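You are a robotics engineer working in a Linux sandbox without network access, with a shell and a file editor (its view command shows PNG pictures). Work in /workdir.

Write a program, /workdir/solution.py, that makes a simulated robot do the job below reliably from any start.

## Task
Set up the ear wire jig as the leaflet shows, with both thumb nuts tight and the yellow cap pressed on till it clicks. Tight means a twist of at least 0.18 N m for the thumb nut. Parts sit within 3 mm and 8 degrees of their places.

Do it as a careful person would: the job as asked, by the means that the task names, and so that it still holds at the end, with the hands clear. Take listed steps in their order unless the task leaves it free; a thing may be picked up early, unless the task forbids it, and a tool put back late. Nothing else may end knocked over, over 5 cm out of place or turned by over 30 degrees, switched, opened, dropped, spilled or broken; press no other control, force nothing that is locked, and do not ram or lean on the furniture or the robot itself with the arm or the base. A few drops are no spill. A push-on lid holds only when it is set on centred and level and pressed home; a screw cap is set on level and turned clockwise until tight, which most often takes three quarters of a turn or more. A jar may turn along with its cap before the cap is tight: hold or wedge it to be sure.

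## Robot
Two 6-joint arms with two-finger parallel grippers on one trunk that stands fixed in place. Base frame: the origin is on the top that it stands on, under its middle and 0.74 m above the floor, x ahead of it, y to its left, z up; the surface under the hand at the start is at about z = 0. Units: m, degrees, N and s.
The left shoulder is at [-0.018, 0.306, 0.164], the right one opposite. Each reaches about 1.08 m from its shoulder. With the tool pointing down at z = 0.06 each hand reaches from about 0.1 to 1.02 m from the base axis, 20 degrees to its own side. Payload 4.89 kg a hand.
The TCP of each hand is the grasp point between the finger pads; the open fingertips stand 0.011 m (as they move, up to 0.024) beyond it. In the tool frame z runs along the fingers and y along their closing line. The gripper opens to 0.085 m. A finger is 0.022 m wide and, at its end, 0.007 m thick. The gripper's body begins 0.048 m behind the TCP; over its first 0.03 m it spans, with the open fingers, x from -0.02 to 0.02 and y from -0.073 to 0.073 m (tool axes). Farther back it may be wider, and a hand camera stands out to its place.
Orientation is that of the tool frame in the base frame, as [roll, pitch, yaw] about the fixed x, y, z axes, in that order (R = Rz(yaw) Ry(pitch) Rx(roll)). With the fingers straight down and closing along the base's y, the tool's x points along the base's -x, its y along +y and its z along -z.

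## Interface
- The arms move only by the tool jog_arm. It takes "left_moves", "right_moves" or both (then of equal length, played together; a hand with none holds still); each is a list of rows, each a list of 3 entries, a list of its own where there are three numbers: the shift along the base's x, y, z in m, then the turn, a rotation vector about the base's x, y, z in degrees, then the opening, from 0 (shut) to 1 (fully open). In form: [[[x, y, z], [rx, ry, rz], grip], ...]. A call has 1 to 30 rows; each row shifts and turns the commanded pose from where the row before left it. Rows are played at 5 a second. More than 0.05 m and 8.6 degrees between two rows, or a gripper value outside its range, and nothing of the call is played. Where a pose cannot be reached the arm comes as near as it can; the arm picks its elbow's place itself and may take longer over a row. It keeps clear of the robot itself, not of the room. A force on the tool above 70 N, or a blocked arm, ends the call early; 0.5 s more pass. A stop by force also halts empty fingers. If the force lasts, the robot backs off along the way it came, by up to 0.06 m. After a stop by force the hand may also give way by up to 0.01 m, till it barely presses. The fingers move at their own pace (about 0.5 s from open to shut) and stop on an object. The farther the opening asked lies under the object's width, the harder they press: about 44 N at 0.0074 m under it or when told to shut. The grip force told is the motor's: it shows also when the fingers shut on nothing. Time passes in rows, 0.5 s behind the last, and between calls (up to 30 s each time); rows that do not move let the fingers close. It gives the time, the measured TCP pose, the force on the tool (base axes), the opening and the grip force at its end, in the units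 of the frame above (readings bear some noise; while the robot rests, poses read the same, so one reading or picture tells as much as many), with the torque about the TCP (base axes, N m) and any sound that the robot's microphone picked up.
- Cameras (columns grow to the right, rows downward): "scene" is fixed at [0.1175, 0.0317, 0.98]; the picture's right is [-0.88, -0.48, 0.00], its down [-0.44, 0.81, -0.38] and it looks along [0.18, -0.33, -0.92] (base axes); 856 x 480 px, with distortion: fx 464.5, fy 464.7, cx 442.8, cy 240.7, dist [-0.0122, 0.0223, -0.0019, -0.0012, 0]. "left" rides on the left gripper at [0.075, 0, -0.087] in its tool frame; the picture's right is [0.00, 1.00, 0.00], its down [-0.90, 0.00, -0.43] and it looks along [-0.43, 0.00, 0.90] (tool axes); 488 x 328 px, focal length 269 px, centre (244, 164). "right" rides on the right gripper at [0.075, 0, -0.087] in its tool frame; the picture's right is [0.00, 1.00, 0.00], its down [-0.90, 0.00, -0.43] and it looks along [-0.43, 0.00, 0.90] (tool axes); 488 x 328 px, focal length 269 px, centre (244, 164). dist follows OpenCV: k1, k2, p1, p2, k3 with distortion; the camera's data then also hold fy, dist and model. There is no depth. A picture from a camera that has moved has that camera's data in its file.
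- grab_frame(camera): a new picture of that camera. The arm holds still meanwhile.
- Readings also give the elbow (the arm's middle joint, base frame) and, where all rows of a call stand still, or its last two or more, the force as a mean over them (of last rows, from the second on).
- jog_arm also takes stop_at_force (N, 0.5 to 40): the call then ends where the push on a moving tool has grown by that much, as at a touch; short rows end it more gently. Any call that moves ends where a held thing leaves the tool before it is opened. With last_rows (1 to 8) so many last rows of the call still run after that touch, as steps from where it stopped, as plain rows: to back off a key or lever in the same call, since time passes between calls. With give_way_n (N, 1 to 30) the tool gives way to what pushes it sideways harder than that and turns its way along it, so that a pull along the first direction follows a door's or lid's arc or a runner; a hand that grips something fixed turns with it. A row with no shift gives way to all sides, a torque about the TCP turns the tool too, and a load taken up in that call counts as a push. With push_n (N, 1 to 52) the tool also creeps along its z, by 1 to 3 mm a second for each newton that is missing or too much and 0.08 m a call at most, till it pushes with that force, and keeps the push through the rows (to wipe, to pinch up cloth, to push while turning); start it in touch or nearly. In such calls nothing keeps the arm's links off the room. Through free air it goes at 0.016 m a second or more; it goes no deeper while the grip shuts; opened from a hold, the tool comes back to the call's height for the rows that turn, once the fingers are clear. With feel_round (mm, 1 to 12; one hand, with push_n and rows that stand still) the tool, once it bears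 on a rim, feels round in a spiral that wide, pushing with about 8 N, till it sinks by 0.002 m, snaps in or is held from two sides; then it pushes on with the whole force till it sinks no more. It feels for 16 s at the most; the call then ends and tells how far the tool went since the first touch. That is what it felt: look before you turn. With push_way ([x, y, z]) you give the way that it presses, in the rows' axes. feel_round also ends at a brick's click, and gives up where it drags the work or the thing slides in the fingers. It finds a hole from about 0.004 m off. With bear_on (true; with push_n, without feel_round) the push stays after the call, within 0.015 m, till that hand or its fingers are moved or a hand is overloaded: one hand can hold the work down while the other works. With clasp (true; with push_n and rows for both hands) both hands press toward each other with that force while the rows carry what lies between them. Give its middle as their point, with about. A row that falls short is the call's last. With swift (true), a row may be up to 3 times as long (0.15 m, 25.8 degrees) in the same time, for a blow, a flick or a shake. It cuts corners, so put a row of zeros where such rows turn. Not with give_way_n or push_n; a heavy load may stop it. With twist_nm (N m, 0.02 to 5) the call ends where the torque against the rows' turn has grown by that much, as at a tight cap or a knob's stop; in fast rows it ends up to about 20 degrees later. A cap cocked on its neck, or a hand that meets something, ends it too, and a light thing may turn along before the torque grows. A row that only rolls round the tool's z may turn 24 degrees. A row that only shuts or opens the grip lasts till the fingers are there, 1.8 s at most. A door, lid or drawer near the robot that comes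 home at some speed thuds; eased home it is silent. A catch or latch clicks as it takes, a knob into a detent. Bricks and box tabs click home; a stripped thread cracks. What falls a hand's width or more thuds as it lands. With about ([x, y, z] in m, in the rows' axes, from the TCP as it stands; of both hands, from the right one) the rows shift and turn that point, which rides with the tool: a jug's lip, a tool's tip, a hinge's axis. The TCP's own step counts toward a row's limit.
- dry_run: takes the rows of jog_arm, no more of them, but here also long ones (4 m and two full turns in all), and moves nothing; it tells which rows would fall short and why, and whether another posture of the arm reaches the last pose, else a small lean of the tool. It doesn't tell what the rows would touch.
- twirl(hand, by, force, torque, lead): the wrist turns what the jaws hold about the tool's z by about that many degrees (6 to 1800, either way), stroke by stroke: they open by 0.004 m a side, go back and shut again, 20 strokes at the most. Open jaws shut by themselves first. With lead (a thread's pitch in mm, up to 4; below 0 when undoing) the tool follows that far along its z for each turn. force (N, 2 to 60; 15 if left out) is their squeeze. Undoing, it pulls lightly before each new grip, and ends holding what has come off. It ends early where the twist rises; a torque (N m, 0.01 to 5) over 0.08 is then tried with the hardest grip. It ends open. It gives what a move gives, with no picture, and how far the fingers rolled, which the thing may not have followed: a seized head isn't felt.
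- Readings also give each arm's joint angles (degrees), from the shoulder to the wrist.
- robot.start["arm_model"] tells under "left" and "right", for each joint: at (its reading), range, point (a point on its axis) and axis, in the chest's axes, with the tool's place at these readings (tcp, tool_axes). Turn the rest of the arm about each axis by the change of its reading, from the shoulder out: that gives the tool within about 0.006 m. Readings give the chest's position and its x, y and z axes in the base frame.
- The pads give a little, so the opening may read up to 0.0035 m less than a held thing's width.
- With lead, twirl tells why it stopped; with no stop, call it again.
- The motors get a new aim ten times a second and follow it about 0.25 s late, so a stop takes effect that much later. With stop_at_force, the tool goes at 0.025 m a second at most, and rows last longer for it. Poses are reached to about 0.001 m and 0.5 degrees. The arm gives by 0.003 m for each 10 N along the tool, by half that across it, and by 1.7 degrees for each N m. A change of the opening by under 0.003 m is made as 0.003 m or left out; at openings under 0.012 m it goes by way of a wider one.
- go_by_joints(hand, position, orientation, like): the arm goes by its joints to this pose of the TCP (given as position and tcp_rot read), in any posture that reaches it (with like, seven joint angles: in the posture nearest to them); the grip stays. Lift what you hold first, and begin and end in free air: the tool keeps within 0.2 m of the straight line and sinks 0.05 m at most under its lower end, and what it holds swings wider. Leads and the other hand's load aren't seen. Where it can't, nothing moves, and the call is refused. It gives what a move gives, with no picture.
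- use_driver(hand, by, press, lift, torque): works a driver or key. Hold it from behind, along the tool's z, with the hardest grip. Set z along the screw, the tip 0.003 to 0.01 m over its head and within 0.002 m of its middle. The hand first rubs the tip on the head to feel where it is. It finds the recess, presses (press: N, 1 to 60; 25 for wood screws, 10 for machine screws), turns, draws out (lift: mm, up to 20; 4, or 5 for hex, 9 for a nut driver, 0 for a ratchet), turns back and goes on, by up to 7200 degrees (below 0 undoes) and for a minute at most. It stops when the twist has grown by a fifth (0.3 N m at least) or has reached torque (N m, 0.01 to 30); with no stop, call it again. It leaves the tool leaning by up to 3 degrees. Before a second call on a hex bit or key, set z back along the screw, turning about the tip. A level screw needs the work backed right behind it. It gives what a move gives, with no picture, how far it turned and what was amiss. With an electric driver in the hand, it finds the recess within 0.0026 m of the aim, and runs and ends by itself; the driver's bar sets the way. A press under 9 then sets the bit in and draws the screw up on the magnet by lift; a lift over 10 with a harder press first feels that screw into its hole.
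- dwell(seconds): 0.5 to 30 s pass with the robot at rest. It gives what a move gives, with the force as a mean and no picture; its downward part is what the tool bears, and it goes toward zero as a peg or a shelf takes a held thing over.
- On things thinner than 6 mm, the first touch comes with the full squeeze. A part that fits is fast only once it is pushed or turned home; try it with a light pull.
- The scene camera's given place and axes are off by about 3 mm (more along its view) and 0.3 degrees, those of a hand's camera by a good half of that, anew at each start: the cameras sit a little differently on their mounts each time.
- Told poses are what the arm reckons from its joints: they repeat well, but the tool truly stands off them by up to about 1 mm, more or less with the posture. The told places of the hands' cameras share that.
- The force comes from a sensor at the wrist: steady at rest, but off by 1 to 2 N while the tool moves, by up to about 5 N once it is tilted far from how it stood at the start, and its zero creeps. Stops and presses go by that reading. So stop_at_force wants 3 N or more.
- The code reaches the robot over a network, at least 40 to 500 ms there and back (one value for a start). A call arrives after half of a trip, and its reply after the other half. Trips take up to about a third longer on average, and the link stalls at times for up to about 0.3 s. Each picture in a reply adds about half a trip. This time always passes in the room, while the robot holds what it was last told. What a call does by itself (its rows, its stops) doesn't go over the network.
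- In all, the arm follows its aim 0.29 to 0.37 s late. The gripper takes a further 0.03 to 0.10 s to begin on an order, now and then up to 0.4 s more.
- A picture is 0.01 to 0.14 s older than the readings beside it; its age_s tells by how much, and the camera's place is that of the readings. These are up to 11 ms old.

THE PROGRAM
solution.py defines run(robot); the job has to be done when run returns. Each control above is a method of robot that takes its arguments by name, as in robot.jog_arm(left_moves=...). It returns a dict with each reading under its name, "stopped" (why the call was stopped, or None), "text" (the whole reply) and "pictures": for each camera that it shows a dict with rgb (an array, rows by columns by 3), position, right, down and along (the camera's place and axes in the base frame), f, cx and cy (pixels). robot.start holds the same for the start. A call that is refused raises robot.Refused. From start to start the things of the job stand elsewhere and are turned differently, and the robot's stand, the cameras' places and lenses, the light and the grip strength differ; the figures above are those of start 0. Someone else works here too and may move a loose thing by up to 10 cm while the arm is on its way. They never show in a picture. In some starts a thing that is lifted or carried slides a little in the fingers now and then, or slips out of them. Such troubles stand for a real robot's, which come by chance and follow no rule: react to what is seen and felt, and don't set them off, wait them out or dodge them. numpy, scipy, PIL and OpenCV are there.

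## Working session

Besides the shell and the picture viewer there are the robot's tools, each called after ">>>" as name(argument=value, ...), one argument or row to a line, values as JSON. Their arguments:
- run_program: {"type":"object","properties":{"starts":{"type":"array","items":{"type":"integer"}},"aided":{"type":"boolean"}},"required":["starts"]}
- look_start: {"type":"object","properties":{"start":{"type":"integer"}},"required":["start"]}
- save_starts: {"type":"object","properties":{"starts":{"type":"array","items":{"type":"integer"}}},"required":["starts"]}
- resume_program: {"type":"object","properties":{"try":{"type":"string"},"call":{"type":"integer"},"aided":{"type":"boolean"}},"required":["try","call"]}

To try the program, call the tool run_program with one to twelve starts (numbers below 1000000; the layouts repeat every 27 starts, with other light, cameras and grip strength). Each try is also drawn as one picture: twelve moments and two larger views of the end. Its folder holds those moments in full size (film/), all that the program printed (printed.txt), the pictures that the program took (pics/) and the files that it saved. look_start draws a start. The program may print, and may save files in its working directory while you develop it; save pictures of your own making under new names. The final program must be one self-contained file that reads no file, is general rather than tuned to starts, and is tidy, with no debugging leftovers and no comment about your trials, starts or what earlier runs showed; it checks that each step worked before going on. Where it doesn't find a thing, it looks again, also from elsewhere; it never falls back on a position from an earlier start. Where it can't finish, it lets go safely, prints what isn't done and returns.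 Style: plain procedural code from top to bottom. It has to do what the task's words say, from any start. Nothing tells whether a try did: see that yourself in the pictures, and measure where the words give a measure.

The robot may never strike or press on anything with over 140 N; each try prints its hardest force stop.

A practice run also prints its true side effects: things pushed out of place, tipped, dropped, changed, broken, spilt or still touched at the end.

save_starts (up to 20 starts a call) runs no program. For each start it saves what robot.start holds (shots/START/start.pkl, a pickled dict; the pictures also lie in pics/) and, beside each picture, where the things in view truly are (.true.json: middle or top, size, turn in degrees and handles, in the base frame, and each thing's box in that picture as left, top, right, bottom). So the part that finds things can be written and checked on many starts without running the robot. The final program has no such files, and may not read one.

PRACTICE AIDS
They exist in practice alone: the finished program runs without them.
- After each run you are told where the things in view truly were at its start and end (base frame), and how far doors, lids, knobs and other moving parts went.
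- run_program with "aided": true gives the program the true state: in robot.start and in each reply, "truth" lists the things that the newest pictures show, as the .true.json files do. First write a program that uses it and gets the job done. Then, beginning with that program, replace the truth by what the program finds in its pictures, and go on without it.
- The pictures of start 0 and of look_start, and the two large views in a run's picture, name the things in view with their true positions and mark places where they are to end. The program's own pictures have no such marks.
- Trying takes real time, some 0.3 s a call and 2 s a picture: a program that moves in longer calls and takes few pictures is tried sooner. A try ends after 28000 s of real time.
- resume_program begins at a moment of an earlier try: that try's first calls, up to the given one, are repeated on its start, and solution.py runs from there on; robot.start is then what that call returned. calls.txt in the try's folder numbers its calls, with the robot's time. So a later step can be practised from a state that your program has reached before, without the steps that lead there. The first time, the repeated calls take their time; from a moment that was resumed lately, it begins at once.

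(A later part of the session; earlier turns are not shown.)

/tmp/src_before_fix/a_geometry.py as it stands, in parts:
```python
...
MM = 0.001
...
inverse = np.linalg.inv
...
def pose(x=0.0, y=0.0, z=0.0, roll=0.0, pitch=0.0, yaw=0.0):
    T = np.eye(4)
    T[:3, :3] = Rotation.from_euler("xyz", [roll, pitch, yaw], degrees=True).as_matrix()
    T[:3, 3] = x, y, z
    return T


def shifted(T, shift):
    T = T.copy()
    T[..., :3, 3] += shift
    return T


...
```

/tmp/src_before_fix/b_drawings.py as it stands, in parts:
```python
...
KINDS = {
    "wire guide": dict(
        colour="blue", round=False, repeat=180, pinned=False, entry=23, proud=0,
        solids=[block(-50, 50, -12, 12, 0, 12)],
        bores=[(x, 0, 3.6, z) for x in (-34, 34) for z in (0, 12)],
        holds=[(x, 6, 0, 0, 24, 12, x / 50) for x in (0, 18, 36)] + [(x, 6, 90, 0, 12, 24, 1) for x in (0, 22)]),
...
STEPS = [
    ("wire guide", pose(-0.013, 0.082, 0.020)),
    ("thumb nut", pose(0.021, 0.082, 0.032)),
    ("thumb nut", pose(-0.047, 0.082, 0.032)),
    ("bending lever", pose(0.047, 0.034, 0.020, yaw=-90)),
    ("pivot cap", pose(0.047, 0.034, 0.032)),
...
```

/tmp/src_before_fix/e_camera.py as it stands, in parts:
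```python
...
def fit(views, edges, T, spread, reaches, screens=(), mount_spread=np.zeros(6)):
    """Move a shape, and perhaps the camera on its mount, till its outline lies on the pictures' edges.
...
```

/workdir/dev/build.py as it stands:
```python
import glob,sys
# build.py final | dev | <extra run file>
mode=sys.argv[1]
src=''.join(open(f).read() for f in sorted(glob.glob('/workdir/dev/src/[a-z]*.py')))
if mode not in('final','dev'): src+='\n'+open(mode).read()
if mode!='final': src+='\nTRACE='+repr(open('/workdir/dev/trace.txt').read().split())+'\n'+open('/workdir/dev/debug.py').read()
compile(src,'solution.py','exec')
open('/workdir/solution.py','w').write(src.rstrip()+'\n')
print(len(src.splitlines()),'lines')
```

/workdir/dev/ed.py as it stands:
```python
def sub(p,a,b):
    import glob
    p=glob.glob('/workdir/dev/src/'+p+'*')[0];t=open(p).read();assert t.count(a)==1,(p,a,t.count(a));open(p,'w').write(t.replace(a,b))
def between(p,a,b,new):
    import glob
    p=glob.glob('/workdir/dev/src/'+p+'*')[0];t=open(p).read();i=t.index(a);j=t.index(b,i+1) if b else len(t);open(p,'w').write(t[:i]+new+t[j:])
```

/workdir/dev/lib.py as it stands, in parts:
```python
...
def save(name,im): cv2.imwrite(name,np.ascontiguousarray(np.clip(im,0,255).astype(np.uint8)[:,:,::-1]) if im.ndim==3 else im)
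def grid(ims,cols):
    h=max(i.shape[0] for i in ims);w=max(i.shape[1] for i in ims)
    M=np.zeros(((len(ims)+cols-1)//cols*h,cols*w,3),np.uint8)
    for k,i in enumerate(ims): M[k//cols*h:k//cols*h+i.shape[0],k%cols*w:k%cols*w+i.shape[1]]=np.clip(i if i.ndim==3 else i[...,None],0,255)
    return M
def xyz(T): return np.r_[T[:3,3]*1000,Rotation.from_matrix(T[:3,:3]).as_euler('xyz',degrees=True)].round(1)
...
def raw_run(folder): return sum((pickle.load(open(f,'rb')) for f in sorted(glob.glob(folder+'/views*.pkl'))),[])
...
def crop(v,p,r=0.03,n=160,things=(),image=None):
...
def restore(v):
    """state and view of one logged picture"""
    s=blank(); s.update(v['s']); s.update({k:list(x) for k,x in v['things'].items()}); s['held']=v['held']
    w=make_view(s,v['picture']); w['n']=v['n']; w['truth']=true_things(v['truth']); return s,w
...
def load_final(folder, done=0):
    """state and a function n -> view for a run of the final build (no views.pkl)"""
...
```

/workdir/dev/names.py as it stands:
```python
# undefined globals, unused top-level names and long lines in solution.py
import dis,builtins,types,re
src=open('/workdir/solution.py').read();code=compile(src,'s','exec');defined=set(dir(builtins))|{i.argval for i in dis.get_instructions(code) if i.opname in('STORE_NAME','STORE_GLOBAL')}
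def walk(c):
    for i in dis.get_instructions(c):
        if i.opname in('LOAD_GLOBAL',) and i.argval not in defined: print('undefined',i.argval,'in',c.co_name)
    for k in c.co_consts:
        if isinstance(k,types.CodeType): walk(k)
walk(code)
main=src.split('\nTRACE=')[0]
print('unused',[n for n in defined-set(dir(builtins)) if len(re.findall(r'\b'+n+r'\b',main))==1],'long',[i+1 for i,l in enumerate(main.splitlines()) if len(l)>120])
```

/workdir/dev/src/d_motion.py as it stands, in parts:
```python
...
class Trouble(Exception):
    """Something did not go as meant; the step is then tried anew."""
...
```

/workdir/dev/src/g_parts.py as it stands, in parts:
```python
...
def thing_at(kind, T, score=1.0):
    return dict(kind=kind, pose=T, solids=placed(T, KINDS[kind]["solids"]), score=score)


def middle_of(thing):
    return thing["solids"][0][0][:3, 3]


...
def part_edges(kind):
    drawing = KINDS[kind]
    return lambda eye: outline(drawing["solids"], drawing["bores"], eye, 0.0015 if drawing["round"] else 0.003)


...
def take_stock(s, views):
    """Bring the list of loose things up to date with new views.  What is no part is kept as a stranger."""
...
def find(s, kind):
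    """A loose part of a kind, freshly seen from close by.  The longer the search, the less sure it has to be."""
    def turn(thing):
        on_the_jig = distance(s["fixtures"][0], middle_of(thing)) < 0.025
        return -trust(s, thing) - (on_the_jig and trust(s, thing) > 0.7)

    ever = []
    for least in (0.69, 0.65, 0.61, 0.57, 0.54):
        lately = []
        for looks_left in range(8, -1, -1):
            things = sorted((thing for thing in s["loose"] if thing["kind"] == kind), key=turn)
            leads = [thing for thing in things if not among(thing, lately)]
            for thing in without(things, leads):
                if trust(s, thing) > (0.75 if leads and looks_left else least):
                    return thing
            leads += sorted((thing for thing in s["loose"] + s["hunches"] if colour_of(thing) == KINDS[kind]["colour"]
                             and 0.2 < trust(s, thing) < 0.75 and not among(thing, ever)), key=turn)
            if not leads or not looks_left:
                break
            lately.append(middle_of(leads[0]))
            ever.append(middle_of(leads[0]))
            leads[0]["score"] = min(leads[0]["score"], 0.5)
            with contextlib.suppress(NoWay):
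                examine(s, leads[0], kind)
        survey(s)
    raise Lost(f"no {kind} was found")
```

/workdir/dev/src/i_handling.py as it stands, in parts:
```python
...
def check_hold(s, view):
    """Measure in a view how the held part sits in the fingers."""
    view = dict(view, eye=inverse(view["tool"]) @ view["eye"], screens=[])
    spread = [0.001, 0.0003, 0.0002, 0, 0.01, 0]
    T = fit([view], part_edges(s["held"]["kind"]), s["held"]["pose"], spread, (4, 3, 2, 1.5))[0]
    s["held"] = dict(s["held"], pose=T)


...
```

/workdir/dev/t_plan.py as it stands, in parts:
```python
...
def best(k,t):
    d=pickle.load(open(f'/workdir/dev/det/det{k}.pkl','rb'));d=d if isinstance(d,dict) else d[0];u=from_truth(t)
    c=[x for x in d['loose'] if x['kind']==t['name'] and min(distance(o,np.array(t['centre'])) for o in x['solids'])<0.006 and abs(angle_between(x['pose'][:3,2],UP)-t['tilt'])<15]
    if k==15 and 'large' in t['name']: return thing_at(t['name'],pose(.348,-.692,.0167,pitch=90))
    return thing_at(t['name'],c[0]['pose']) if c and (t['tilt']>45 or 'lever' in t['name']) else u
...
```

View /tmp/a.png

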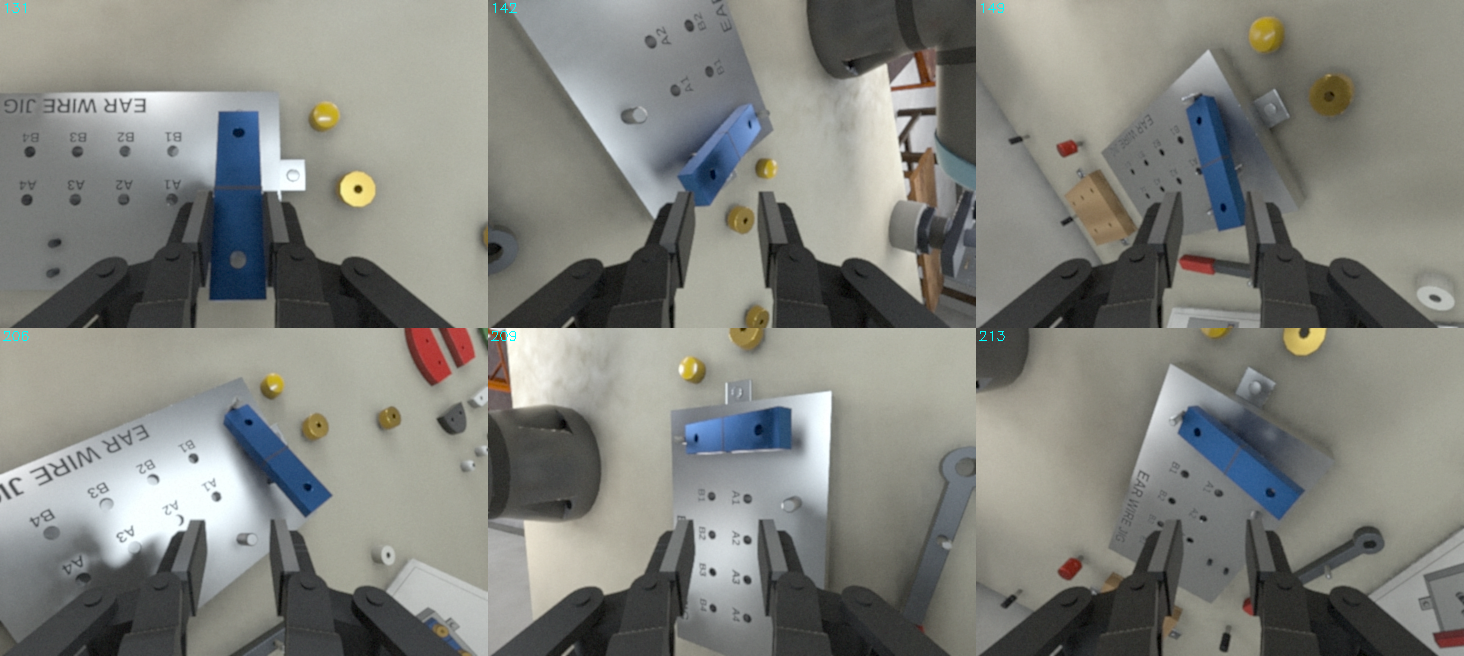

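```bash
cd /workdir && grep -n -A42 "^def fit" dev/src/e_camera.py; cat > /tmp/c.py <<'E'
exec(open('dev/lib.py').read())
s,view,N=load_final('runs/068_start307',0)
ims=[]
for n in (131,229):
    v=view(n); print('tool',xyz(v['tool']))
    seat=s['jig']@STEPS[0][1]
    w=dict(v,eye=inverse(v['tool'])@v['eye'],screens=[])
    G=inverse(v['tool'])@pose(*seat[:2,3],v['tool'][2,3]-.012)
    print('guess',xyz(G)); best=[]
    for dx in np.arange(-24,25,4)*MM:
      for dz in (-.004,0,.004):
        T,_,sup=fit([w],part_edges('wire guide'),shifted(G,np.array([dx,-G[1,3],dz])),[0.001,0.0003,0.002,0,0.03,0],(4,3,2,1.5))
        best.append((sup,dx,T))
    best.sort(key=lambda b:-b[0])
    for b in best[:3]: print(round(b[0],2),b[1],xyz(b[2]),xyz(v['tool']@b[2]))
    ims.append(crop(v,(v['tool']@best[0][2])[:3,3],.07,330,[thing_at('wire guide',v['tool']@best[0][2])]))
v=view(122); print(xyz(v['tool'])); vs=[view(114),view(117)]; take_stock(s,vs); t=[t for t in s['loose'] if t['kind']=='wire guide'][0]; print(xyz(t['pose']),t['score'])
ims.append(crop(v,middle_of(t),.07,330,[t]))
save('/tmp/a.png',grid(ims,3))
E
python /tmp/c.py
```

```text
182:def fit(views, edges, T, spread, reaches, screens=(), mount_spread=np.zeros(6)):
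183-    """Move a shape, and perhaps the camera on its mount, till its outline lies on the pictures' edges.
184-
185-    edges(eye) gives the outline in the shape's frame.  The spreads tell how far off each of three
186-    shifts and three turns may be.  Returns the pose, the mount's change, and the share of the
187-    outline that has an edge under it.
188-    """
189-    spreads = np.r_[spread, mount_spread]
190-    change, found, mount = np.zeros(12), T, np.eye(4)
191-    for reach in reaches:
192-        sightings = [sighting(dict(view, eye=view["eye"] @ mount), edges, found, reach, screens) for view in views]
193-        if not any(len(misses) for _, misses, _, _ in sightings):
194-            return found, mount, 0.0
195-        slopes = np.vstack([each[0] for each in sightings]) * spreads
196-        misses = np.concatenate([each[1] for each in sightings]) + slopes @ change
197-        before, change = change, solve(slopes, misses, change, reach)
198-        step, mount = nudge((change * spreads)[:6]), nudge((change * spreads)[6:])
199-        found = shifted(T, step[:3, 3])
200-        found[:3, :3] = step[:3, :3] @ T[:3, :3]
201-    on_edge = 0
202-    for slopes, misses, normals, _ in sightings:
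203-        # Each view may be off by a pixel of its own, as the arm's poses are.
204-        misses = misses - slopes * spreads @ (change - before)
205-        shift = solve(normals, misses, np.zeros(2), reaches[-1])
206-        on_edge += (np.abs(misses - normals @ shift / max(1, length(shift))) < 0.6).sum()
207-    return found, mount, on_edge / sum(each[3] for each in sightings)
208-
209-
tool [ 351.4 -398.5  100.1  179.9  -30.  -179.9]
guess [ 23.4   0.   27.4 179.9  30.  180. ]
0.25 -0.024 [  0.7  -0.3  33.1 179.9  29.8 180. ] [ 334.2 -398.8   71.7    0.     0.3    0. ]
0.23 -0.02 [  2.   -0.3  27.8 179.9  31.2 180. ] [ 335.8 -398.8   77.    -0.    -1.2   -0. ]
0.22 -0.02 [  2.8  -0.2  22.4 179.9  29.6 180. ] [ 337.8 -398.6   82.     0.     0.4    0. ]
tool [ 326.  -398.   102.8  179.9  -20.1 -179.9]
guess [   3.9   -0.5   14.2  179.9   20.1 -180. ]
0.6 -0.012 [  -7.1   -0.4   15.8  179.9   20.6 -180. ] [ 327.2 -398.3   85.5    0.    -0.5   -0. ]
0.52 -0.004 [  -1.4   -0.4   18.   179.9   20.  -180. ] [ 321.1 -398.3   85.4   -0.     0.1    0. ]
0.51 -0.012 [  -9.3    0.3   23.1  179.9   22.7 -180. ] [ 326.8 -397.6   77.9    0.    -2.7   -0. ]
[ 221.1 -413.7   80.6  179.7  -30.2 -150.6]
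[ 193.  -429.9   -0.2   -0.     0.  -150.9] 0.7642251070852014
```

View /tmp/a.png

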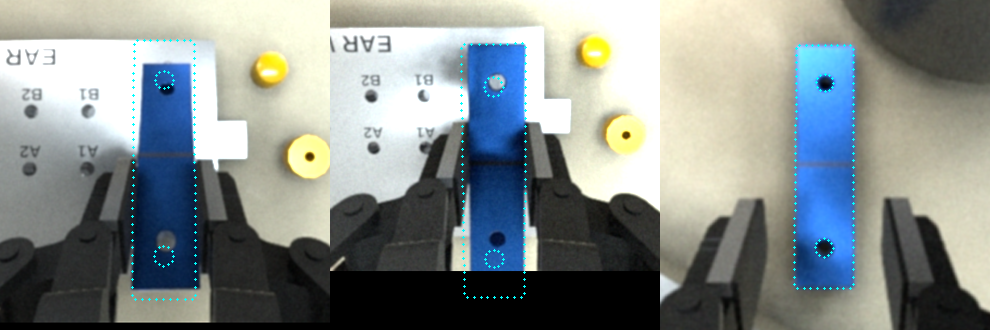

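```bash
cd /workdir; nproc; cat > /tmp/h.py <<'E'
import os; os.environ['OMP_NUM_THREADS']=os.environ['OPENBLAS_NUM_THREADS']='1'
exec(open('/workdir/dev/lib.py').read())
from multiprocessing import Pool
SW=np.arange(-40,41,4)
def sups(held,v):
    w=dict(v,eye=inverse(v['tool'])@v['eye'],screens=[])
    return np.array([fit([w],part_edges(held['kind']),pose(pitch=a)@held['pose'],[0.001,0.0003,0.0002,0,0.01,0],(4,3,2,1.5))[2] for a in SW])
def one(folder):
    out=[]
    for v in raw_run(folder):
        if not v['held'] or 'camera' not in v['s']: continue
        v['picture']['rgb']=cv2.imdecode(v['picture']['rgb'],1)
        try: s,w=restore(v)
        except Exception as e: continue
        out.append((folder[-12:],v['n'],v['held']['kind'],sups(v['held'],w)))
    return out
if __name__=='__main__':
    s,view,N=load_final('runs/068_start307',0); v=view(131)
    H=inverse(v['tool'])@pose(v['tool'][0,3]-.036,v['tool'][1,3],v['tool'][2,3]-.015)
    for dx in (0,.002):
      for dz in (-.004,0,.004): print(dx,dz,sups(dict(kind='wire guide',pose=inverse(v['tool'])@shifted(v['tool']@H,np.array([dx,0,dz]))),v).round(2))
    F=[f for f in sorted(glob.glob('runs/0[2-6]*_start*')) if glob.glob(f+'/views.pkl')]
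    R=sum(Pool(4).map(one,F),[]); pickle.dump(R,open('/tmp/holds.pkl','wb'))
    for k in KINDS:
        Q=[r for r in R if r[2]==k]; z=np.array([r[3][10] for r in Q]); d=np.array([r[3][abs(SW)>4].max()-r[3][10] for r in Q])
        print(k,len(Q),'support0',np.percentile(z,[0,5,50]).round(2),'gain',np.percentile(d,[50,95,100]).round(2))
    for r in R:
        if r[3].max()-r[3][10]>.12: print(r[:3],r[3][10].round(2),r[3].max().round(2),SW[r[3].argmax()])
E
time python /tmp/h.py 2>&1 | tail -50
```

```text
2
('021_start160', 212, 'bending lever') 0.45 0.7 -4
('021_start160', 214, 'bending lever') 0.54 0.68 -4
('023_start162', 541, 'small former') 0.56 0.7 8
('023_start172', 431, 'bending lever') 0.26 0.43 -4
('023_start172', 739, 'stop peg') 0.58 0.74 -12
('023_start172', 743, 'stop peg') 0.67 0.8 -4
('023_start175', 822, 'stop peg') 0.63 0.78 -4
('023_start175', 824, 'stop peg') 0.62 0.78 -4
('023_start175', 826, 'stop peg') 0.59 0.78 -4
('023_start181', 350, 'bending lever') 0.47 0.61 -4
('023_start181', 352, 'bending lever') 0.46 0.66 -4
('023_start181', 354, 'bending lever') 0.56 0.7 -4
('023_start184', 313, 'thumb nut') 0.71 0.85 4
('023_start184', 872, 'bending lever') 0.44 0.64 -4
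('023_start184', 1109, 'small former') 0.56 0.72 -4
('023_start184', 1271, 'stop peg') 0.6 0.76 -4
('023_start184', 1273, 'stop peg') 0.51 0.7 -4
('024_start163', 357, 'bending lever') 0.3 0.53 -4
('024_start163', 359, 'bending lever') 0.49 0.67 -4
('024_start163', 361, 'bending lever') 0.51 0.66 -4
('024_start163', 645, 'small former') 0.78 0.92 -8
('024_start163', 649, 'small former') 0.74 0.92 -8
('024_start165', 599, 'bending lever') 0.58 0.71 -4
('024_start166', 1470, 'stop peg') 0.49 0.7 4
('024_start166', 1472, 'stop peg') 0.57 0.73 4
('024_start166', 1474, 'stop peg') 0.58 0.77 4
('024_start167', 782, 'stop peg') 0.55 0.78 4
('024_start168', 745, 'bending lever') 0.58 0.7 -4
('024_start168', 1751, 'large former') 0.54 0.67 4
('024_start168', 1785, 'stop peg') 0.43 0.72 4
('024_start168', 1869, 'stop peg') 0.58 1.0 -8
('024_start168', 1871, 'stop peg') 0.47 0.92 -8
('024_start169', 670, 'small former') 0.55 0.84 16
('024_start169', 672, 'small former') 0.62 0.75 16
('024_start169', 674, 'small former') 0.65 0.83 16
('024_start171', 473, 'nylon roller') 0.29 0.64 -4
('024_start171', 475, 'nylon roller') 0.43 0.56 -8
('024_start171', 477, 'nylon roller') 0.72 0.91 4
('024_start173', 67, 'wire guide') 0.35 0.47 -4
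('024_start173', 69, 'wire guide') 0.37 0.58 4
('024_start173', 71, 'wire guide') 0.34 0.62 4
('024_start173', 302, 'bending lever') 0.31 0.49 4
('024_start173', 304, 'bending lever') 0.39 0.56 4
('024_start173', 496, 'small former') 0.47 0.77 -4
('024_start173', 498, 'small former') 0.44 0.72 -4
('024_start173', 500, 'small former') 0.42 0.57 4
('024_start173', 731, 'stop peg') 0.44 0.67 -4
('024_start173', 733, 'stop peg') 0.47 0.63 -4
('024_start173', 922, 'stop peg') 0.44 0.81 -4
('024_start173', 924, 'stop peg') 0.47 0.73 -4
real	0m47.376s
user	1m20.711s
sys	0m2.234s
```

```bash
cd /workdir && sed -i 's/if r\[3\].max()-r\[3\]\[10\]>.12:/if r[3][abs(SW)>8].max()-r[3][abs(SW)<=8].max()>0.0 and r[2] in ("wire guide","bending lever"):/; s/r\[3\]\[abs(SW)>4\].max()-r\[3\]\[10\]/r[3][abs(SW)>8].max()-r[3][abs(SW)<=8].max()/' /tmp/h.py && python /tmp/h.py 2>&1 | tail -30
```

```text
0 -0.004 [0.4  0.65 0.66 0.36 0.46 0.27 0.19 0.2  0.08 0.11 0.12 0.03 0.07 0.1  0.06 0.12 0.07 0.07 0.09 0.05 0.12]
0 0 [0.57 0.59 0.44 0.42 0.43 0.23 0.22 0.11 0.08 0.02 0.05 0.07 0.03 0.09 0.07 0.03 0.11 0.02 0.07 0.04 0.02]
0 0.004 [0.57 0.38 0.33 0.42 0.31 0.21 0.15 0.07 0.05 0.09 0.07 0.1  0.06 0.04 0.08 0.05 0.11 0.07 0.06 0.04 0.08]
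0.002 -0.004 [0.49 0.63 0.51 0.37 0.44 0.43 0.24 0.2  0.14 0.08 0.06 0.06 0.08 0.06 0.08 0.05 0.06 0.05 0.07 0.07 0.06]
0.002 0 [0.46 0.61 0.41 0.33 0.44 0.24 0.26 0.09 0.08 0.05 0.05 0.06 0.06 0.08 0.08 0.05 0.02 0.05 0.09 0.09 0.04]
0.002 0.004 [0.54 0.52 0.38 0.42 0.3  0.2  0.22 0.11 0.09 0.08 0.05 0.09 0.06 0.09 0.05 0.07 0.   0.04 0.02 0.08 0.02]
wire guide 75 support0 [0.34 0.47 0.84] gain [-0.46 -0.25 -0.02]
thumb nut 156 support0 [0.57 0.67 0.83] gain [-0.51 -0.31 -0.2 ]
bending lever 78 support0 [0.19 0.29 0.52] gain [-0.21  0.01  0.04]
pivot cap 75 support0 [0.41 0.74 0.88] gain [-0.47 -0.28 -0.02]
nylon roller 72 support0 [0.29 0.7  0.89] gain [-0.5  -0.27 -0.07]
small former 75 support0 [0.42 0.55 0.77] gain [-0.23  0.07  0.18]
large former 60 support0 [0.44 0.54 0.83] gain [-0.35 -0.12 -0.  ]
stop peg 210 support0 [0.4  0.49 0.65] gain [-0.26 -0.08  0.14]
('021_start110', 324, 'bending lever') 0.19 0.26 36
('021_start110', 326, 'bending lever') 0.2 0.27 32
('021_start110', 392, 'bending lever') 0.54 0.56 -12
('021_start151', 220, 'bending lever') 0.5 0.52 12
('024_start171', 299, 'bending lever') 0.53 0.57 -16
```

```bash
cd /workdir && python - <<'E'
exec(open('dev/ed.py').read())
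sub('i_', '''    """Measure in a view how the held part sits in the fingers."""
    view = dict(view, eye=inverse(view["tool"]) @ view["eye"], screens=[])
    spread = [0.001, 0.0003, 0.0002, 0, 0.01, 0]
    T = fit([view], part_edges(s["held"]["kind"]), s["held"]["pose"], spread, (4, 3, 2, 1.5))[0]
    s["held"] = dict(s["held"], pose=T)
''', '''    """Measure in a view how the held part sits in the fingers.  If it has swung round, it has to be gripped anew."""
    view = dict(view, eye=inverse(view["tool"]) @ view["eye"], screens=[])
    held, spread, swings = s["held"], [0.001, 0.0003, 0.0002, 0, 0.01, 0], sorted(range(-60, 61, 4), key=abs)
    poses, _, supports = zip(*(fit([view], part_edges(held["kind"]), pose(pitch=swing) @ held["pose"], spread,
                                   (4, 3, 2, 1.5)) for swing in swings))
    swung = max(supports) > max(support for swing, support in zip(swings, supports) if abs(swing) < 10) + 0.3
    s["held"] = dict(held, pose=poses[np.argmax(supports) if swung else 0])
    if swung:
        raise Trouble(f"the {held['kind']} has swung round in the fingers")
''')
sub('g_', "(0.75 if leads and looks_left else least)", "(least + 0.06 if leads and looks_left else least)")
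E
cat > /tmp/h2.py <<'E'
import os; os.environ['OMP_NUM_THREADS']=os.environ['OPENBLAS_NUM_THREADS']='1'
exec(open('/workdir/dev/lib.py').read())
from multiprocessing import Pool
def one(folder):
    out=[]
    for v in raw_run(folder):
        if not v['held'] or 'camera' not in v['s']: continue
        v['picture']['rgb']=cv2.imdecode(v['picture']['rgb'],1)
        try: s,w=restore(v)
        except Exception as e: continue
        w2=dict(w,eye=inverse(w['tool'])@w['eye'],screens=[])
        old=fit([w2],part_edges(v['held']['kind']),v['held']['pose'],[0.001,0.0003,0.0002,0,0.01,0],(4,3,2,1.5))[0]
        t=time.process_time()
        try: check_hold(s,w); r='same' if np.allclose(old,s['held']['pose']) else 'differs'
        except Trouble as e: r=f'{folder} {v["n"]} {e}'
        out.append((r,time.process_time()-t))
    return out
if __name__=='__main__':
    F=[f for f in sorted(glob.glob('runs/0[1-6]*_start*')) if glob.glob(f+'/views.pkl') and f>'runs/016']
    R=sum(Pool(2).map(one,F),[]); print(Counter(r for r,_ in R), max(t for _,t in R))
E
python /tmp/h2.py 2>&1 | tail; python dev/build.py final && python dev/names.py
```

```text
Counter({'same': 1356}) 0.3138957209999944
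1993 lines
unused ['run'] long []
```

```bash
cd /workdir && cp solution.py dev/solution_069.py
```

```text
(no output)
```

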